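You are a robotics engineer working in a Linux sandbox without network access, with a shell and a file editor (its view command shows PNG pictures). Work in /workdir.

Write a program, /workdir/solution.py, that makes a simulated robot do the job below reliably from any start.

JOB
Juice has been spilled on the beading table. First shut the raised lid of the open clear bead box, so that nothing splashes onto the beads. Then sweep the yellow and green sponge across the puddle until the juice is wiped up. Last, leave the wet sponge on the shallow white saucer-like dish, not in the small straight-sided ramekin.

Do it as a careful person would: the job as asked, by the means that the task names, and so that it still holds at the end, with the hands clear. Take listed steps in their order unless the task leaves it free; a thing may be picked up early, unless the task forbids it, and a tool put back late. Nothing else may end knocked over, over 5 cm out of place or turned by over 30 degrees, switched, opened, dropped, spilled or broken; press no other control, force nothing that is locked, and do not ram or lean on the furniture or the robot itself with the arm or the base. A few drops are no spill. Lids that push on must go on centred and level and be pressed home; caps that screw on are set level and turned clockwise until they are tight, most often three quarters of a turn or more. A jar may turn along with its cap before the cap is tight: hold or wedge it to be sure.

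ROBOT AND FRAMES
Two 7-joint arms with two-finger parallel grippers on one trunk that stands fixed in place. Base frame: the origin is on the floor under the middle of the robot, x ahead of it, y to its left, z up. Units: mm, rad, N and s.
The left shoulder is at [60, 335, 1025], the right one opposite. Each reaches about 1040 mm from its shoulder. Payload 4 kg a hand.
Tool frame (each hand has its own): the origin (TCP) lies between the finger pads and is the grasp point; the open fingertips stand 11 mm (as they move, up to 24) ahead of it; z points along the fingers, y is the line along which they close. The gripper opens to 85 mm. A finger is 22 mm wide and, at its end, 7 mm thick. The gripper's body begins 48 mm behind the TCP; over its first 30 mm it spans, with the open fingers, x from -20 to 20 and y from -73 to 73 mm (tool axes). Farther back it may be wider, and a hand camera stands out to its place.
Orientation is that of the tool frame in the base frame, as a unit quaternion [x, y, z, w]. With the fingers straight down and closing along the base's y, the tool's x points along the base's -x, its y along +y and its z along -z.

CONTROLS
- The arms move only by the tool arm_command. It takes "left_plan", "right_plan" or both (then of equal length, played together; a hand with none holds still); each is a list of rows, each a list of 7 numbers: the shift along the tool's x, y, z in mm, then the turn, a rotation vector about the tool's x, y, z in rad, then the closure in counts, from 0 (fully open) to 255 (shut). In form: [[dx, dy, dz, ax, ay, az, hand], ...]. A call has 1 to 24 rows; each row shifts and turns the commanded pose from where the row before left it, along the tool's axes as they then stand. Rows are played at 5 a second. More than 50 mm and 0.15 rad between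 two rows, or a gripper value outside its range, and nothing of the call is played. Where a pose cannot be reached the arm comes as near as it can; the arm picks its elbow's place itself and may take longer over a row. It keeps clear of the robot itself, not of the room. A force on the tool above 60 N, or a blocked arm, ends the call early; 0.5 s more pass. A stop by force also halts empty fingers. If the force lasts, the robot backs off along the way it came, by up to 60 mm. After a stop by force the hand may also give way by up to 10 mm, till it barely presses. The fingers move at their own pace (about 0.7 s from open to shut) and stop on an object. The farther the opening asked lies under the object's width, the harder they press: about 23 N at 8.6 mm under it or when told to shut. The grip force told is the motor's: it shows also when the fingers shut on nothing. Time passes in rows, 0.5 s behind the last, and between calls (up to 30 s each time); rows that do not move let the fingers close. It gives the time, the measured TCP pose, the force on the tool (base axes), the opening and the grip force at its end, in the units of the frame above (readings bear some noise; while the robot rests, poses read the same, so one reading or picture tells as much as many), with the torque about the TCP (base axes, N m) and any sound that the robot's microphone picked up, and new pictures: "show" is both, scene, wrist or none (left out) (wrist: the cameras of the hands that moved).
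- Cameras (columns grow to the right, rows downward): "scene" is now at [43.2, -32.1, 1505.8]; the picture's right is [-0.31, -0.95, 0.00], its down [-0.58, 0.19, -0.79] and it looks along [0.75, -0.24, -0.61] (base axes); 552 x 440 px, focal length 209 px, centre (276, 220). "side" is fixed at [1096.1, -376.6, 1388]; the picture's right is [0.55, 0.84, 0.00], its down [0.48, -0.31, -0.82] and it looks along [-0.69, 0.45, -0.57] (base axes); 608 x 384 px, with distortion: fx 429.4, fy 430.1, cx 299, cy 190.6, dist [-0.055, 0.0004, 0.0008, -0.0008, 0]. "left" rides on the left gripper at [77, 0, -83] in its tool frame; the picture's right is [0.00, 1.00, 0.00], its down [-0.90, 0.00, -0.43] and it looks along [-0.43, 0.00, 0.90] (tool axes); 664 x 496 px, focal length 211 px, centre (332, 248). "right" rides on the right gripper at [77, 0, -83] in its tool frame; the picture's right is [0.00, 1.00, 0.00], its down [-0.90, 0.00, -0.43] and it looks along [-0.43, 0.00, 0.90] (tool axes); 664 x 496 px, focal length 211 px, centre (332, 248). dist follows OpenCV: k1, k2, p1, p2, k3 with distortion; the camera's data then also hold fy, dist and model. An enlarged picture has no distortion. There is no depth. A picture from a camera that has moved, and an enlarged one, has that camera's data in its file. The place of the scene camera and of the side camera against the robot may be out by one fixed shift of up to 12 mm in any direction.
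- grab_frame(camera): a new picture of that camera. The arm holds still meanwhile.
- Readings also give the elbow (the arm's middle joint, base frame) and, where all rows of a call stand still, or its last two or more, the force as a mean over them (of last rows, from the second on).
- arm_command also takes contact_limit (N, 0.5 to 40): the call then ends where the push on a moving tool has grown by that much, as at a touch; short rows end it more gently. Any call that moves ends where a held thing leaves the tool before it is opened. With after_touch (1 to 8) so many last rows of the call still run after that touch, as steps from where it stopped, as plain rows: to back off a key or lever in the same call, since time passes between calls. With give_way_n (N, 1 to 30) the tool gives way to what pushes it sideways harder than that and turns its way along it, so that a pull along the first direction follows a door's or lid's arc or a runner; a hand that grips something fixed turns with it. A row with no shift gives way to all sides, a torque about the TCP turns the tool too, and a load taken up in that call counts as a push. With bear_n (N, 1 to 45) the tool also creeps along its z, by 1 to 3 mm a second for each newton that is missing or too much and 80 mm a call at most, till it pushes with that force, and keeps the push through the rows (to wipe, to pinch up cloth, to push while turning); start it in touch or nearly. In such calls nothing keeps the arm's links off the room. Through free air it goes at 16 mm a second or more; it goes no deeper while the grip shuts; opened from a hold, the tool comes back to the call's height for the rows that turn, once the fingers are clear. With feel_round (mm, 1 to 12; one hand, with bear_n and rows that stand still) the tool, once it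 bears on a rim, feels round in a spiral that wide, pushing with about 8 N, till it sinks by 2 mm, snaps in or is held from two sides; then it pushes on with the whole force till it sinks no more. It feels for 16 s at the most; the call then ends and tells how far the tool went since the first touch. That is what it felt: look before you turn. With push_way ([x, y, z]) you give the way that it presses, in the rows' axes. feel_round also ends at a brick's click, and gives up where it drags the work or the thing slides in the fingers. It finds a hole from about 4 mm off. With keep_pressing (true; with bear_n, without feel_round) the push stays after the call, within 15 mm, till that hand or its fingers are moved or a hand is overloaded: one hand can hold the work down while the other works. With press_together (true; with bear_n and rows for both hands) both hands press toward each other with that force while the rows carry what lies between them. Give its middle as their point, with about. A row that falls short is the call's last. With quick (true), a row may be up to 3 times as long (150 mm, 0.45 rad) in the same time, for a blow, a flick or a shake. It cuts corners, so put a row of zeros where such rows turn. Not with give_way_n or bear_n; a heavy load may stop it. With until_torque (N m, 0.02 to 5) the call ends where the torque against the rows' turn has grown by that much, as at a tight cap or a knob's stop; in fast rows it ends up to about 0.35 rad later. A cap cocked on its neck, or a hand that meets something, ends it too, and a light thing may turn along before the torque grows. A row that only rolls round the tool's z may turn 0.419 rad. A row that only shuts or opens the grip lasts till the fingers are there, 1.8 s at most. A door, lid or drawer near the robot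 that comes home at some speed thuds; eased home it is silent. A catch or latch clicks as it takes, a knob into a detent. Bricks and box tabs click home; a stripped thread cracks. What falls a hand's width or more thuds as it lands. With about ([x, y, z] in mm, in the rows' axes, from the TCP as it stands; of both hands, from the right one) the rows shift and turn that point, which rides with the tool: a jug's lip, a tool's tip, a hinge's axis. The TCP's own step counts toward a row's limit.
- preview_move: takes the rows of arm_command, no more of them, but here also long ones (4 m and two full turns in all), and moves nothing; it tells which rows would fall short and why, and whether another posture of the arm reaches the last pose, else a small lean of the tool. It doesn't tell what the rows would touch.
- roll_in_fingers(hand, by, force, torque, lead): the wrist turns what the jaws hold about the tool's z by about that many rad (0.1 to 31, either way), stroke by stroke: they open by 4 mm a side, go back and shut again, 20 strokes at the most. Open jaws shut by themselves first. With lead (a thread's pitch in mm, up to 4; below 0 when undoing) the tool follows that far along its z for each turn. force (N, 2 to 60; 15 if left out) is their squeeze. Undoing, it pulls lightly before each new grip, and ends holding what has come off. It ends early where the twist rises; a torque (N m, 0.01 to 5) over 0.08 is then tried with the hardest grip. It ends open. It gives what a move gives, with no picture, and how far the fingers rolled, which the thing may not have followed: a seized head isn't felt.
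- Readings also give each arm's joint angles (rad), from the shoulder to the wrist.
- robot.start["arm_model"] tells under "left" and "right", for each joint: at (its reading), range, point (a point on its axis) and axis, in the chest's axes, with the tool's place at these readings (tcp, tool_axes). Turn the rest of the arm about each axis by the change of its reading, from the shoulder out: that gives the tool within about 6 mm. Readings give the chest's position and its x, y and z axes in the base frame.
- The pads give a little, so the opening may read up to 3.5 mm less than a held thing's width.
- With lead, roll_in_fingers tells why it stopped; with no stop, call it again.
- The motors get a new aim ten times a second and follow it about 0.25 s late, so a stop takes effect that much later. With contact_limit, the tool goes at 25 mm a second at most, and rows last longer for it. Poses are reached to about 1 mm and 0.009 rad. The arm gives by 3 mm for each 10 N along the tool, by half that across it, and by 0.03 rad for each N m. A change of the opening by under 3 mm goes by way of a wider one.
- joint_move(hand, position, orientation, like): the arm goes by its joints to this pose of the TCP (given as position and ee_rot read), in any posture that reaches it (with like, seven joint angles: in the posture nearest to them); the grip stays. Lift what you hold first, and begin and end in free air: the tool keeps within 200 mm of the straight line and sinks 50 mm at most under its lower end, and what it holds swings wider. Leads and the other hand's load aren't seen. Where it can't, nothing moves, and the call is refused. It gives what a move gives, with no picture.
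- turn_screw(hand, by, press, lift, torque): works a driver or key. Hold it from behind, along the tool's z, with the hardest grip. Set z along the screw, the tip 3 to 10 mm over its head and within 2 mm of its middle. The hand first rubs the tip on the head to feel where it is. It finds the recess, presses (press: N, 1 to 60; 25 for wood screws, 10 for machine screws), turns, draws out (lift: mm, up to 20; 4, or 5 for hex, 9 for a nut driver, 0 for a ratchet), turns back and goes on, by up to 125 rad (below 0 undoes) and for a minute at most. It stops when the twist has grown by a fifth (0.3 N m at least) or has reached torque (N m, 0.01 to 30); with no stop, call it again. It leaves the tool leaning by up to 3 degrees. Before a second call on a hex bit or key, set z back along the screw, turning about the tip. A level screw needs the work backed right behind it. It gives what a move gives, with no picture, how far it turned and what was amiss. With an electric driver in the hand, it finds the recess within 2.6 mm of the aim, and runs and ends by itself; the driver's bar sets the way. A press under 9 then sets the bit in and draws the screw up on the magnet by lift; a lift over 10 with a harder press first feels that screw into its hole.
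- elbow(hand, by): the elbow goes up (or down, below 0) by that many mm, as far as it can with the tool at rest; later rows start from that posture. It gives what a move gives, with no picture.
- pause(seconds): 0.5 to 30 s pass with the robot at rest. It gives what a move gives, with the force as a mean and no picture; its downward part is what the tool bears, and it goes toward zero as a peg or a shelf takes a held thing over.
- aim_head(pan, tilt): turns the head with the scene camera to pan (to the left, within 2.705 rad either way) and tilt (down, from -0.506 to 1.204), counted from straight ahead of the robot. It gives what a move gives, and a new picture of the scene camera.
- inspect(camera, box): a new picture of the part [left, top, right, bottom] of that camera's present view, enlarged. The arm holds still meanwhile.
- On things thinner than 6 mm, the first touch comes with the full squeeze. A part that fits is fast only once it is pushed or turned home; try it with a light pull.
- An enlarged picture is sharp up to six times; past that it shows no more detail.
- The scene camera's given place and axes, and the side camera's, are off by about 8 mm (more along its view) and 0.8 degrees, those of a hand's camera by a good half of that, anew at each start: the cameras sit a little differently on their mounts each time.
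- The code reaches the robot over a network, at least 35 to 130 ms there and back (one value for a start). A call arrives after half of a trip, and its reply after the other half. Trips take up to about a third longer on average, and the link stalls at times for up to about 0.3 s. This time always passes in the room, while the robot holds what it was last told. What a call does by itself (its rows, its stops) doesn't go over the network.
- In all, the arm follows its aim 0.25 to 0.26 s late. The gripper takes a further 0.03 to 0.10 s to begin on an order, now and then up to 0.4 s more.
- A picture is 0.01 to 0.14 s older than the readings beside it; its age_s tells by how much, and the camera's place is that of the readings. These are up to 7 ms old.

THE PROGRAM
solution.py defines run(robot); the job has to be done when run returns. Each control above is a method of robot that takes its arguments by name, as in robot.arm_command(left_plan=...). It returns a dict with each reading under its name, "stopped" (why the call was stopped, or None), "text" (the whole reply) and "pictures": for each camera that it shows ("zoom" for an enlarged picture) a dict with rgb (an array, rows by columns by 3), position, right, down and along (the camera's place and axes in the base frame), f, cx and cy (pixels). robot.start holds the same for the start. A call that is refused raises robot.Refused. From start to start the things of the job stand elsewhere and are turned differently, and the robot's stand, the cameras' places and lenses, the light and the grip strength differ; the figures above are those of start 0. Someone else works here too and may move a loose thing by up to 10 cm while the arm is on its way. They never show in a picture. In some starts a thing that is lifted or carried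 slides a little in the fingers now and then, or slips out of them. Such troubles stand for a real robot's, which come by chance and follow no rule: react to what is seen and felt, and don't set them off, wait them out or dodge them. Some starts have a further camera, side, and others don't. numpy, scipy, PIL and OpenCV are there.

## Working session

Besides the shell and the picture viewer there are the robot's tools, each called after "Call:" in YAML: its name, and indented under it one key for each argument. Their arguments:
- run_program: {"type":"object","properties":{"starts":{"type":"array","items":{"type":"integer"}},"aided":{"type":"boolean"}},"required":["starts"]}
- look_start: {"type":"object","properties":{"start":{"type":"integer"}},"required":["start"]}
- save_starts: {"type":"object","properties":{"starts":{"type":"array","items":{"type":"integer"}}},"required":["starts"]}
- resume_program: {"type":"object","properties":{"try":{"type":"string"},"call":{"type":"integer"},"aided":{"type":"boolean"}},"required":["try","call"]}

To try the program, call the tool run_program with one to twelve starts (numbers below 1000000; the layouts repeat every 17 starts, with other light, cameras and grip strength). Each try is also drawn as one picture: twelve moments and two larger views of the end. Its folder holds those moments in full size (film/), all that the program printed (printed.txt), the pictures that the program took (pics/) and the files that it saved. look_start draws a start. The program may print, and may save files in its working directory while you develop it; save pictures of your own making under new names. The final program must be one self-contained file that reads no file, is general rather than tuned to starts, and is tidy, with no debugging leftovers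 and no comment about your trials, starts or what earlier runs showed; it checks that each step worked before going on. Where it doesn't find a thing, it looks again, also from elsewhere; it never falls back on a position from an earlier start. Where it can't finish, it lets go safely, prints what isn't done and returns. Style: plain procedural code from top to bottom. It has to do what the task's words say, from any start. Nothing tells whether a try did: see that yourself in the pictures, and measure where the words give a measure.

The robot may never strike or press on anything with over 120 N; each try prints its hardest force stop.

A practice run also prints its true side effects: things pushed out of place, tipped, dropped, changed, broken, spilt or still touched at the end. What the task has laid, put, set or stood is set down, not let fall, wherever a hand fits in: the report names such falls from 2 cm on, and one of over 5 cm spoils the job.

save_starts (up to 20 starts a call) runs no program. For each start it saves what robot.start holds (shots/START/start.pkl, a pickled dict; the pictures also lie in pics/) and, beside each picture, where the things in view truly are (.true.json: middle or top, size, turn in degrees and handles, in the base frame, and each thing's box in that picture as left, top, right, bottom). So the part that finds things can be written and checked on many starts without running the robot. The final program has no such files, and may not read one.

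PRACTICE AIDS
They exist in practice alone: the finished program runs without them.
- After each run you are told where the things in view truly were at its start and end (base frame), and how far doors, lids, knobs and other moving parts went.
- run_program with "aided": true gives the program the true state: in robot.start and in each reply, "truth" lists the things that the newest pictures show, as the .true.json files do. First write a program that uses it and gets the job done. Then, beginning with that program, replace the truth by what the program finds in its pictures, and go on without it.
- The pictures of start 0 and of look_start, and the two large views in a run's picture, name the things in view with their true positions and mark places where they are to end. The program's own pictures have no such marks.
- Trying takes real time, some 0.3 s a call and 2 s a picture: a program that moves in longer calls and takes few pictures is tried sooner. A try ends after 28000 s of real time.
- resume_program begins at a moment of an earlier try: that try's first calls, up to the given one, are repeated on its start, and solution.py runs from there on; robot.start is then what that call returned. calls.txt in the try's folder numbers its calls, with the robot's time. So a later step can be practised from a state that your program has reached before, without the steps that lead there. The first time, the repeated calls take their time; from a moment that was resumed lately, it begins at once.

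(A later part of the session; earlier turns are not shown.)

View /tmp/end_021.png

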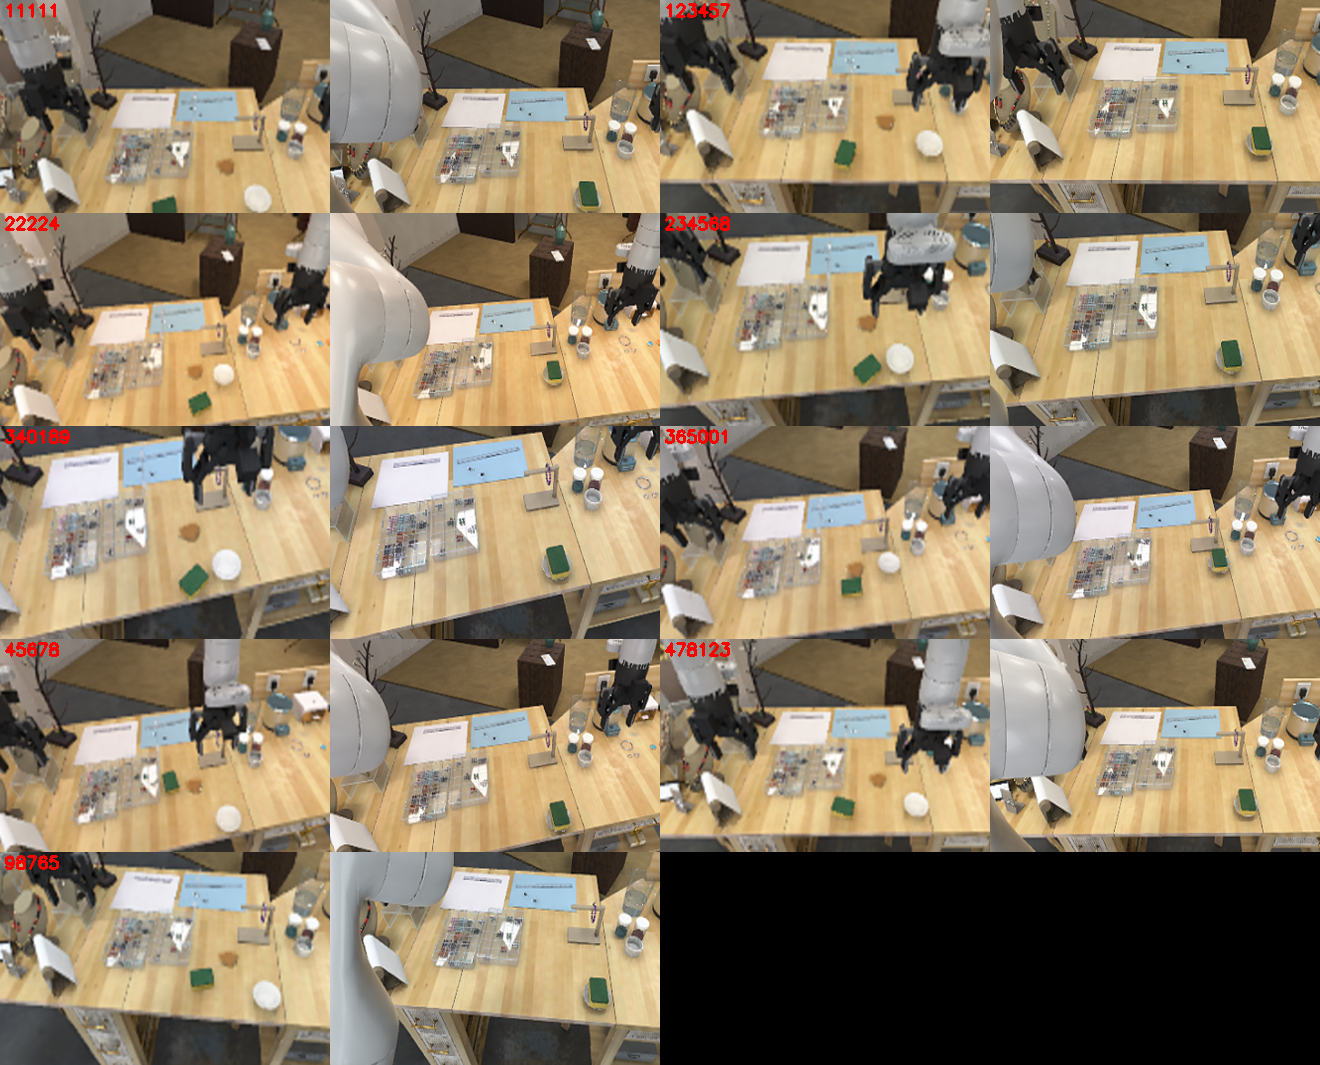

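View /tmp/end_022.png

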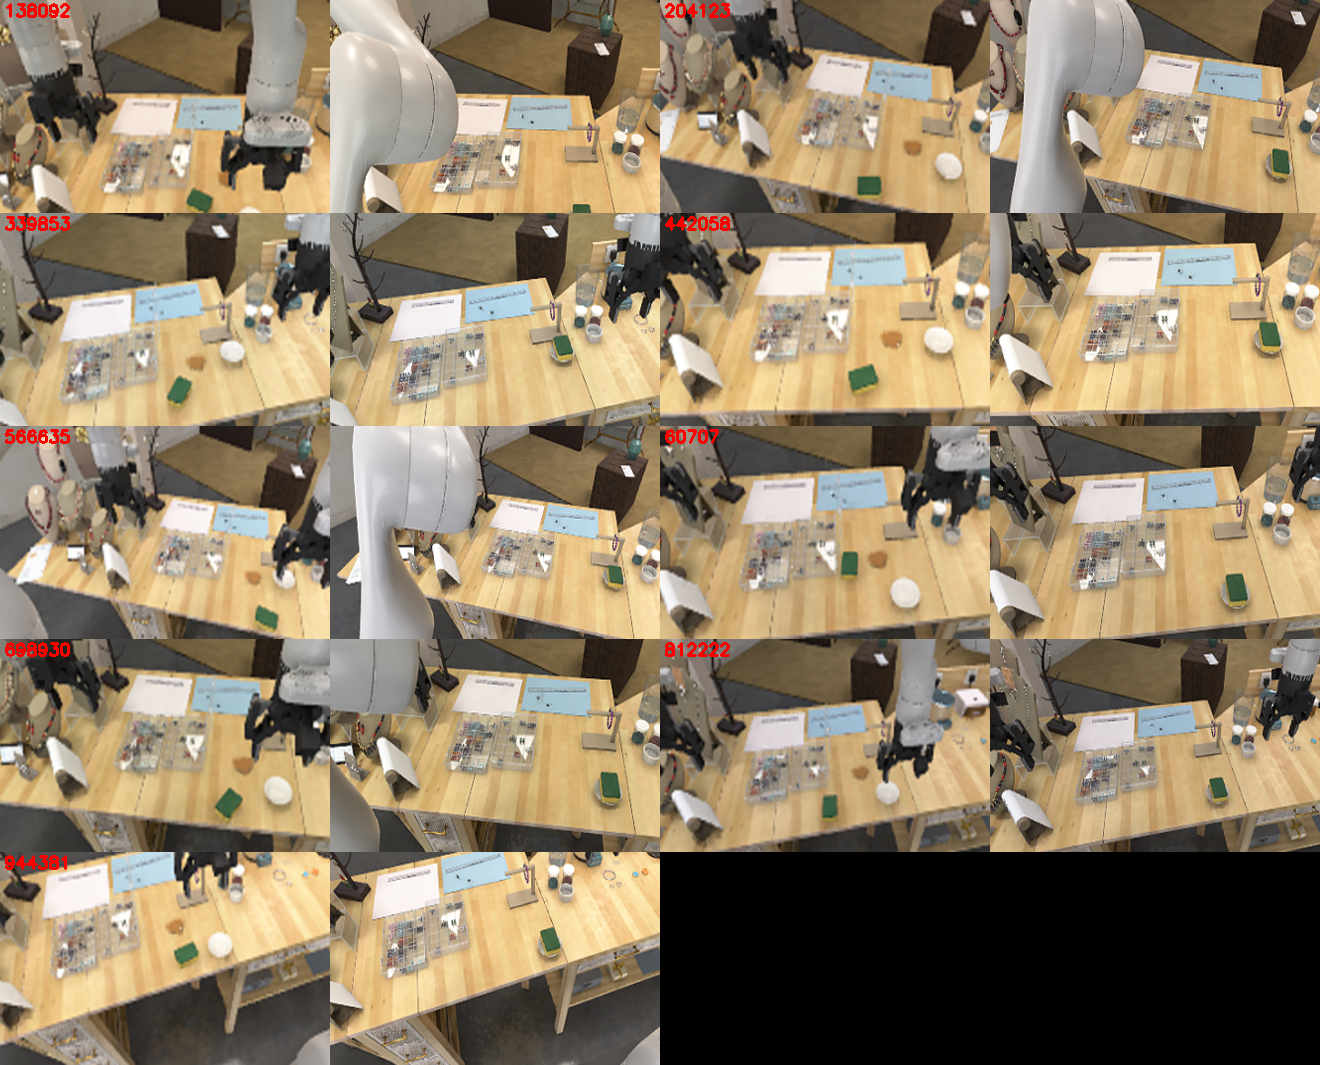

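Call:
run_program:
  starts: [7001,29347,88803,151515,271828,314159,424242,577215,618033,707106,866025,999331]

```text
start 7001: the program ran to its end; ended at 122 s after 51 calls; force stops 0; side effects: none; picture: runs/023_start7001/film.png
truly, at the start (base frame, mm): far bead box lid middle [821.0, 55.0, 864.0], turned to 100.0 degrees (shut 0.0, open 115.0); sponge middle [587.0, -116.0, 756.0]; repair dish middle [583.0, -269.0, 752.0], turned 4.0 degrees
truly, at the end (base frame, mm): far bead box lid middle [823.0, 160.0, 778.0], turned to -0.0 degrees (shut 0.0, open 115.0); sponge middle [582.0, -269.0, 779.0]; repair dish middle [583.0, -269.0, 752.0], turned 4.0 degrees; short bracelet bar middle [602.0, 602.0, 803.0], turned -142.0 degrees; bracelet price sign middle [612.0, 598.0, 804.0], turned -142.0 degrees; aqua bead middle [685.0, 312.0, 749.0], turned 0.0 degrees; aqua bead middle [685.0, 297.0, 749.0], turned -35.0 degrees; aqua bead middle [686.0, 285.0, 749.0], turned 71.0 degrees
truly, parts that move: far bead box lid turns from 0 (shut) to 115 (open) degrees: 100 at the start, -0 to 100 on the way, -0 at the end; near bead box lid turns from 0 (shut) to 115 (open) degrees: -0 at the start, -0 to -0 on the way, -0 at the end; tool drawer slides from 0 (shut) to 340 (open) mm: 0 at the start, 0 to 0 on the way, 0 at the end

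start 29347: the program ran to its end; ended at 114 s after 51 calls; force stops 0; side effects: none; picture: runs/023_start29347/film.png
truly, at the start (base frame, mm): far bead box lid middle [771.0, 105.0, 864.0], turned to 100.0 degrees (shut 0.0, open 115.0); sponge middle [524.0, -60.0, 756.0]; repair dish middle [647.0, -196.0, 752.0], turned -166.0 degrees
truly, at the end (base frame, mm): far bead box lid middle [773.0, 210.0, 778.0], turned to -0.0 degrees (shut 0.0, open 115.0); sponge middle [644.0, -196.0, 779.0]; repair dish middle [647.0, -196.0, 752.0], turned -166.0 degrees; short bracelet bar middle [552.0, 652.0, 803.0], turned -142.0 degrees; grey bead middle [670.0, 278.0, 748.0], turned -45.0 degrees; grey bead middle [661.0, 258.0, 748.0], turned 9.0 degrees; grey bead middle [671.0, 258.0, 748.0], turned 39.0 degrees; near bead box lid middle [743.0, 398.0, 778.0], turned to -0.0 degrees (shut 0.0, open 115.0)
truly, parts that move: far bead box lid turns from 0 (shut) to 115 (open) degrees: 100 at the start, -0 to 100 on the way, -0 at the end; near bead box lid turns from 0 (shut) to 115 (open) degrees: -0 at the start, -0 to -0 on the way, -0 at the end

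start 88803: the program ran to its end; ended at 123 s after 51 calls; force stops 0; side effects: none; picture: runs/023_start88803/film.png
truly, at the start (base frame, mm): far bead box lid middle [821.0, 106.0, 864.0], turned to 100.0 degrees (shut 0.0, open 115.0); sponge middle [631.0, 57.0, 756.0]; repair dish middle [584.0, -203.0, 752.0], turned -92.0 degrees
truly, at the end (base frame, mm): far bead box lid middle [821.0, 210.0, 778.0], turned to -0.0 degrees (shut 0.0, open 115.0); sponge middle [582.0, -203.0, 779.0]; repair dish middle [584.0, -203.0, 752.0], turned -92.0 degrees
truly, parts that move: far bead box lid turns from 0 (shut) to 115 (open) degrees: 100 at the start, -0 to 100 on the way, -0 at the end; near bead box lid turns from 0 (shut) to 115 (open) degrees: -0 at the start, -0 to -0 on the way, -0 at the end

start 151515: the program ran to its end; ended at 120 s after 52 calls; force stops 0; side effects: none; picture: runs/023_start151515/film.png
truly, at the start (base frame, mm): far bead box lid middle [771.0, 105.0, 864.0], turned to 100.0 degrees (shut 0.0, open 115.0); sponge middle [597.0, -26.0, 756.0]; repair dish middle [693.0, -222.0, 752.0], turned -79.0 degrees
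truly, at the end (base frame, mm): far bead box lid middle [772.0, 209.0, 778.0], turned to -0.0 degrees (shut 0.0, open 115.0); sponge middle [692.0, -222.0, 779.0]; repair dish middle [693.0, -222.0, 752.0], turned -79.0 degrees; short bracelet bar middle [552.0, 652.0, 803.0], turned -142.0 degrees; grey bead middle [670.0, 276.0, 748.0], turned -51.0 degrees; grey bead middle [660.0, 256.0, 748.0], turned 6.0 degrees; grey bead middle [671.0, 257.0, 748.0], turned 39.0 degrees; near bead box lid middle [743.0, 398.0, 778.0], turned to -0.0 degrees (shut 0.0, open 115.0)
truly, parts that move: far bead box lid turns from 0 (shut) to 115 (open) degrees: 100 at the start, -0 to 100 on the way, -0 at the end; near bead box lid turns from 0 (shut) to 115 (open) degrees: -0 at the start, -0 to -0 on the way, -0 at the end

start 271828: the program ran to its end; ended at 119 s after 53 calls; force stops 0; side effects: none; picture: runs/023_start271828/film.png
truly, at the start (base frame, mm): far bead box lid middle [871.0, 105.0, 864.0], turned to 100.0 degrees (shut 0.0, open 115.0); sponge middle [643.0, 110.0, 756.0]; repair dish middle [652.0, -215.0, 752.0], turned 176.0 degrees
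truly, at the end (base frame, mm): far bead box lid middle [871.0, 207.0, 778.0], turned to -0.0 degrees (shut 0.0, open 115.0); sponge middle [652.0, -215.0, 779.0]; repair dish middle [652.0, -215.0, 752.0], turned 176.0 degrees
truly, parts that move: far bead box lid turns from 0 (shut) to 115 (open) degrees: 100 at the start, -0 to 100 on the way, -0 at the end; near bead box lid turns from 0 (shut) to 115 (open) degrees: -0 at the start, -0 to -0 on the way, -0 at the end; tool drawer slides from 0 (shut) to 340 (open) mm: 0 at the start, 0 to 0 on the way, 0 at the end

start 314159: the program ran to its end; ended at 118 s after 52 calls; force stops 0; side effects: none; picture: runs/023_start314159/film.png
truly, at the start (base frame, mm): far bead box lid middle [771.0, 56.0, 864.0], turned to 100.0 degrees (shut 0.0, open 115.0); sponge middle [719.0, 12.0, 756.0]; repair dish middle [501.0, -220.0, 752.0], turned 175.0 degrees
truly, at the end (base frame, mm): far bead box lid middle [772.0, 160.0, 778.0], turned to -0.0 degrees (shut 0.0, open 115.0); sponge middle [500.0, -221.0, 779.0]; repair dish middle [501.0, -220.0, 752.0], turned 175.0 degrees; short bracelet bar middle [552.0, 602.0, 803.0], turned -142.0 degrees; aqua bead middle [623.0, 326.0, 749.0], turned -109.0 degrees; bracelet price sign middle [562.0, 598.0, 804.0], turned -142.0 degrees; aqua bead middle [635.0, 312.0, 749.0], turned 0.0 degrees; aqua bead middle [635.0, 297.0, 749.0], turned -35.0 degrees; aqua bead middle [648.0, 296.0, 749.0], turned 44.0 degrees; blue link middle [686.0, 667.0, 908.0], turned to 0.0 degrees (shut 0.0, open 75.0); blue link middle [650.0, 675.0, 886.0], turned to 0.0 degrees (shut 0.0, open 75.0); near bead box lid middle [743.0, 348.0, 778.0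], turned to -0.0 degrees (shut 0.0, open 115.0)
truly, parts that move: far bead box lid turns from 0 (shut) to 115 (open) degrees: 100 at the start, -0 to 100 on the way, -0 at the end; blue link turns from 0 (shut) to 75 (open) degrees: 0 at the start, 0 to 0 on the way, 0 at the end; blue link turns from 0 (shut) to 75 (open) degrees: 0 at the start, 0 to 0 on the way, 0 at the end; near bead box lid turns from 0 (shut) to 115 (open) degrees: -0 at the start, -0 to -0 on the way, -0 at the end; blue link turns from 0 (shut) to 75 (open) degrees: 0 at the start, 0 to 0 on the way, 0 at the end

start 424242: the program ran to its end; ended at 119 s after 53 calls; force stops 0; side effects: none; picture: runs/023_start424242/film.png
truly, at the start (base frame, mm): far bead box lid middle [821.0, 56.0, 864.0], turned to 100.0 degrees (shut 0.0, open 115.0); sponge middle [582.0, 13.0, 756.0]; repair dish middle [720.0, -277.0, 752.0], turned 88.0 degrees
truly, at the end (base frame, mm): far bead box lid middle [821.0, 158.0, 778.0], turned to -0.0 degrees (shut 0.0, open 115.0); sponge middle [717.0, -275.0, 778.0]; repair dish middle [720.0, -277.0, 752.0], turned 87.0 degrees; short bracelet bar middle [602.0, 602.0, 803.0], turned -142.0 degrees; bracelet price sign middle [612.0, 598.0, 804.0], turned -142.0 degrees; aqua bead middle [687.0, 338.0, 749.0], turned 11.0 degrees; aqua bead middle [685.0, 297.0, 749.0], turned -35.0 degrees; aqua bead middle [686.0, 285.0, 749.0], turned 71.0 degrees
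truly, parts that move: far bead box lid turns from 0 (shut) to 115 (open) degrees: 100 at the start, -0 to 100 on the way, -0 at the end; near bead box lid turns from 0 (shut) to 115 (open) degrees: -0 at the start, -0 to -0 on the way, -0 at the end; tool drawer slides from 0 (shut) to 340 (open) mm: 0 at the start, 0 to 0 on the way, 0 at the end

start 577215: the program ran to its end; ended at 122 s after 51 calls; force stops 0; side effects: none; picture: runs/023_start577215/film.png
truly, at the start (base frame, mm): far bead box lid middle [821.0, 56.0, 864.0], turned to 100.0 degrees (shut 0.0, open 115.0); sponge middle [587.0, -116.0, 756.0]; repair dish middle [583.0, -269.0, 752.0], turned 4.0 degrees
truly, at the end (base frame, mm): far bead box lid middle [822.0, 161.0, 778.0], turned to -0.0 degrees (shut 0.0, open 115.0); sponge middle [582.0, -268.0, 779.0]; repair dish middle [583.0, -269.0, 752.0], turned 4.0 degrees; short bracelet bar middle [602.0, 602.0, 803.0], turned -142.0 degrees; bracelet price sign middle [612.0, 598.0, 804.0], turned -142.0 degrees; aqua bead middle [685.0, 312.0, 749.0], turned 0.0 degrees; aqua bead middle [685.0, 297.0, 749.0], turned -35.0 degrees; aqua bead middle [686.0, 285.0, 749.0], turned 71.0 degrees
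truly, parts that move: far bead box lid turns from 0 (shut) to 115 (open) degrees: 100 at the start, -0 to 100 on the way, -0 at the end; near bead box lid turns from 0 (shut) to 115 (open) degrees: -0 at the start, -0 to -0 on the way, -0 at the end

start 618033: the program ran to its end; ended at 118 s after 53 calls; force stops 0; side effects: none; picture: runs/023_start618033/film.png
truly, at the start (base frame, mm): far bead box lid middle [871.0, 105.0, 864.0], turned to 100.0 degrees (shut 0.0, open 115.0); sponge middle [643.0, 110.0, 756.0]; repair dish middle [652.0, -215.0, 752.0], turned 176.0 degrees
truly, at the end (base frame, mm): far bead box lid middle [871.0, 207.0, 778.0], turned to -0.0 degrees (shut 0.0, open 115.0); sponge middle [649.0, -216.0, 779.0]; repair dish middle [652.0, -215.0, 752.0], turned 176.0 degrees
truly, parts that move: far bead box lid turns from 0 (shut) to 115 (open) degrees: 100 at the start, -0 to 100 on the way, -0 at the end; near bead box lid turns from 0 (shut) to 115 (open) degrees: -0 at the start, -0 to -0 on the way, -0 at the end; tool drawer slides from 0 (shut) to 340 (open) mm: 0 at the start, 0 to 0 on the way, 0 at the end

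start 707106: the program ran to its end; ended at 119 s after 51 calls; force stops 0; side effects: none; picture: runs/023_start707106/film.png
truly, at the start (base frame, mm): far bead box lid middle [821.0, 55.0, 864.0], turned to 100.0 degrees (shut 0.0, open 115.0); sponge middle [544.0, -160.0, 756.0]; repair dish middle [754.0, -255.0, 752.0], turned 90.0 degrees
truly, at the end (base frame, mm): far bead box lid middle [823.0, 160.0, 778.0], turned to -0.0 degrees (shut 0.0, open 115.0); sponge middle [752.0, -255.0, 779.0]; repair dish middle [754.0, -255.0, 752.0], turned 90.0 degrees; short bracelet bar middle [602.0, 602.0, 803.0], turned -142.0 degrees; bracelet price sign middle [612.0, 598.0, 804.0], turned -142.0 degrees; aqua bead middle [685.0, 312.0, 749.0], turned 0.0 degrees; aqua bead middle [685.0, 297.0, 749.0], turned -35.0 degrees; aqua bead middle [686.0, 285.0, 749.0], turned 71.0 degrees
truly, parts that move: far bead box lid turns from 0 (shut) to 115 (open) degrees: 100 at the start, -0 to 100 on the way, -0 at the end; near bead box lid turns from 0 (shut) to 115 (open) degrees: -0 at the start, -0 to -0 on the way, -0 at the end

start 866025: the program ran to its end; ended at 122 s after 54 calls; force stops 0; side effects: none; picture: runs/023_start866025/film.png
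truly, at the start (base frame, mm): far bead box lid middle [771.0, 105.0, 864.0], turned to 100.0 degrees (shut 0.0, open 115.0); sponge middle [597.0, -26.0, 756.0]; repair dish middle [693.0, -222.0, 752.0], turned -79.0 degrees
truly, at the end (base frame, mm): far bead box lid middle [771.0, 207.0, 778.0], turned to -0.0 degrees (shut 0.0, open 115.0); sponge middle [695.0, -223.0, 779.0]; repair dish middle [693.0, -222.0, 752.0], turned -79.0 degrees; short bracelet bar middle [552.0, 652.0, 803.0], turned -142.0 degrees; grey bead middle [668.0, 273.0, 748.0], turned -61.0 degrees; grey bead middle [669.0, 254.0, 748.0], turned 35.0 degrees; near bead box lid middle [743.0, 398.0, 778.0], turned to -0.0 degrees (shut 0.0, open 115.0)
truly, parts that move: far bead box lid turns from 0 (shut) to 115 (open) degrees: 100 at the start, -0 to 100 on the way, -0 at the end; near bead box lid turns from 0 (shut) to 115 (open) degrees: -0 at the start, -0 to -0 on the way, -0 at the end

start 999331: the program ran to its end; ended at 115 s after 51 calls; force stops 0; side effects: none; picture: runs/023_start999331/film.png
truly, at the start (base frame, mm): far bead box lid middle [871.0, 55.0, 864.0], turned to 100.0 degrees (shut 0.0, open 115.0); sponge middle [633.0, 68.0, 756.0]; repair dish middle [678.0, -272.0, 752.0], turned 105.0 degrees
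truly, at the end (base frame, mm): far bead box lid middle [872.0, 160.0, 778.0], turned to -0.0 degrees (shut 0.0, open 115.0); sponge middle [678.0, -271.0, 779.0]; repair dish middle [678.0, -272.0, 752.0], turned 105.0 degrees; short bracelet bar middle [652.0, 602.0, 803.0], turned -142.0 degrees; bracelet price sign middle [662.0, 598.0, 804.0], turned -142.0 degrees
truly, parts that move: far bead box lid turns from 0 (shut) to 115 (open) degrees: 100 at the start, -0 to 100 on the way, -0 at the end; near bead box lid turns from 0 (shut) to 115 (open) degrees: -0 at the start, -0 to -0 on the way, -0 at the end
```

```bash
cd /workdir && cat runs/023_*/printed.txt | wc -c; md5sum solution.py runs/02[123]_*/solution.py | cut -c1-32 | sort | uniq -c; grep -n "#" solution.py; python3 - <<'E'
import cv2,glob,numpy as np
tiles=[]
for d in sorted(glob.glob('runs/023_*')):
    F=sorted(glob.glob(d+'/film/*.png'))
    pair=[]
    for f in (F[1],F[-1]):
        im=cv2.imread(f); h,w=im.shape[:2]
        c=im[int(.28*h):int(.70*h),int(.22*w):int(.74*w)]
        pair.append(cv2.resize(c,(330,213),interpolation=cv2.INTER_CUBIC))
    t=np.hstack(pair); cv2.putText(t,d.split('start')[1],(4,16),0,0.55,(0,0,255),2); tiles.append(t)
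cv2.imwrite('/tmp/end_023.png',np.vstack([np.hstack(tiles[i:i+2]) for i in range(0,12,2)]))
E
```

```text
0
     31 3a6217222e2c619c5d081371bdf9f75e
16:PARK_JOINTS = [0.0, 0.3, 0.0, 1.25, 0.0, 1.6, 0.0]                      # elbow up, joints far from their limits
17:AREA_CORNER, AREA_SIZE = np.array([350.0, -600.0]), (800.0, 1200.0)     # what the arms can reach
18:CAMERA_MOUNT = np.array([77.0, 0.0, -83.0])                             # in the tool frame
19:ABOVE_FINGERS = [141, 0, 523, 285]                                      # of a hand camera's picture
20:SURVEY_HEIGHT = 1240.0                                                  # of a hand camera, over the floor
22:# Sizes of the things.
28:# Closures of the fingers. The sponge is soft: a harder grip would crush it and squeeze it out sideways.
31:# The hand at work: its lean, where its pads and tips then are from the TCP, and the TCP's heights over the table.
42:# ---------------------------------------------------------------- geometry of pictures
139:# ---------------------------------------------------------------- the clear box: thin grey lines
255:# ---------------------------------------------------------------- sponge, dish and juice: by colour and size
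348:# ---------------------------------------------------------------- moving and looking
429:# ---------------------------------------------------------------- step 1: the lid
522:# ---------------------------------------------------------------- holding the sponge
652:# ---------------------------------------------------------------- step 2: the juice
693:# ---------------------------------------------------------------- step 3: the dish
728:# ---------------------------------------------------------------- the job
```

View /tmp/end_023.png

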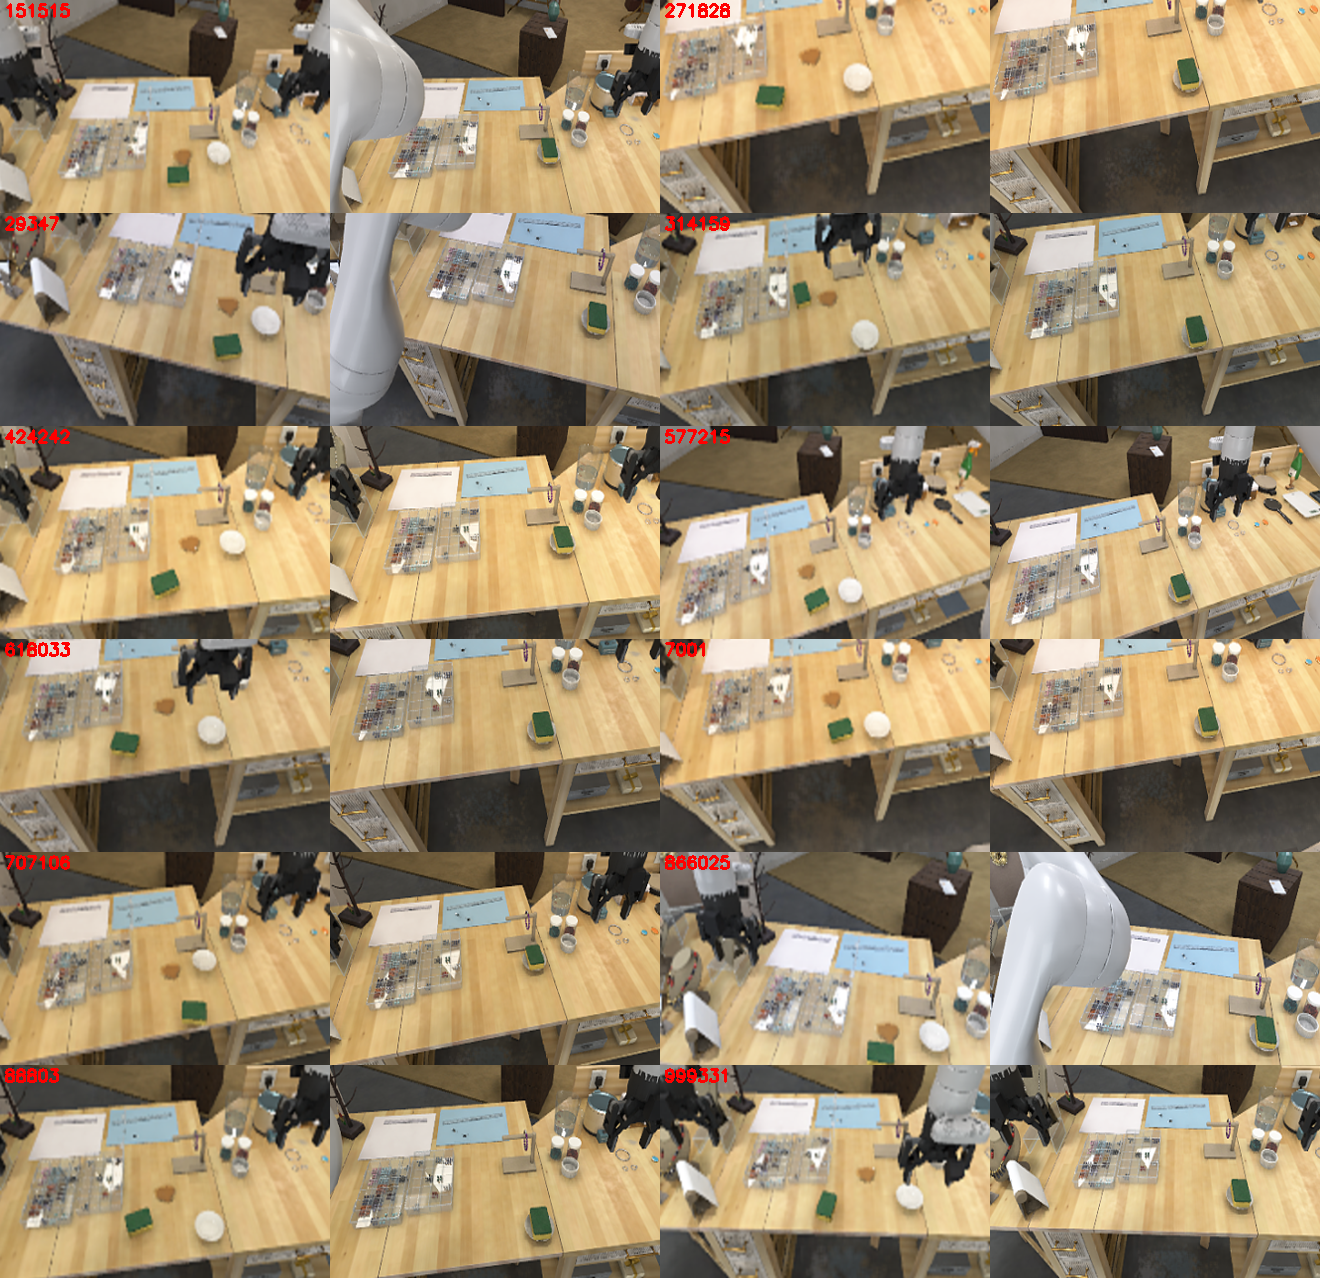

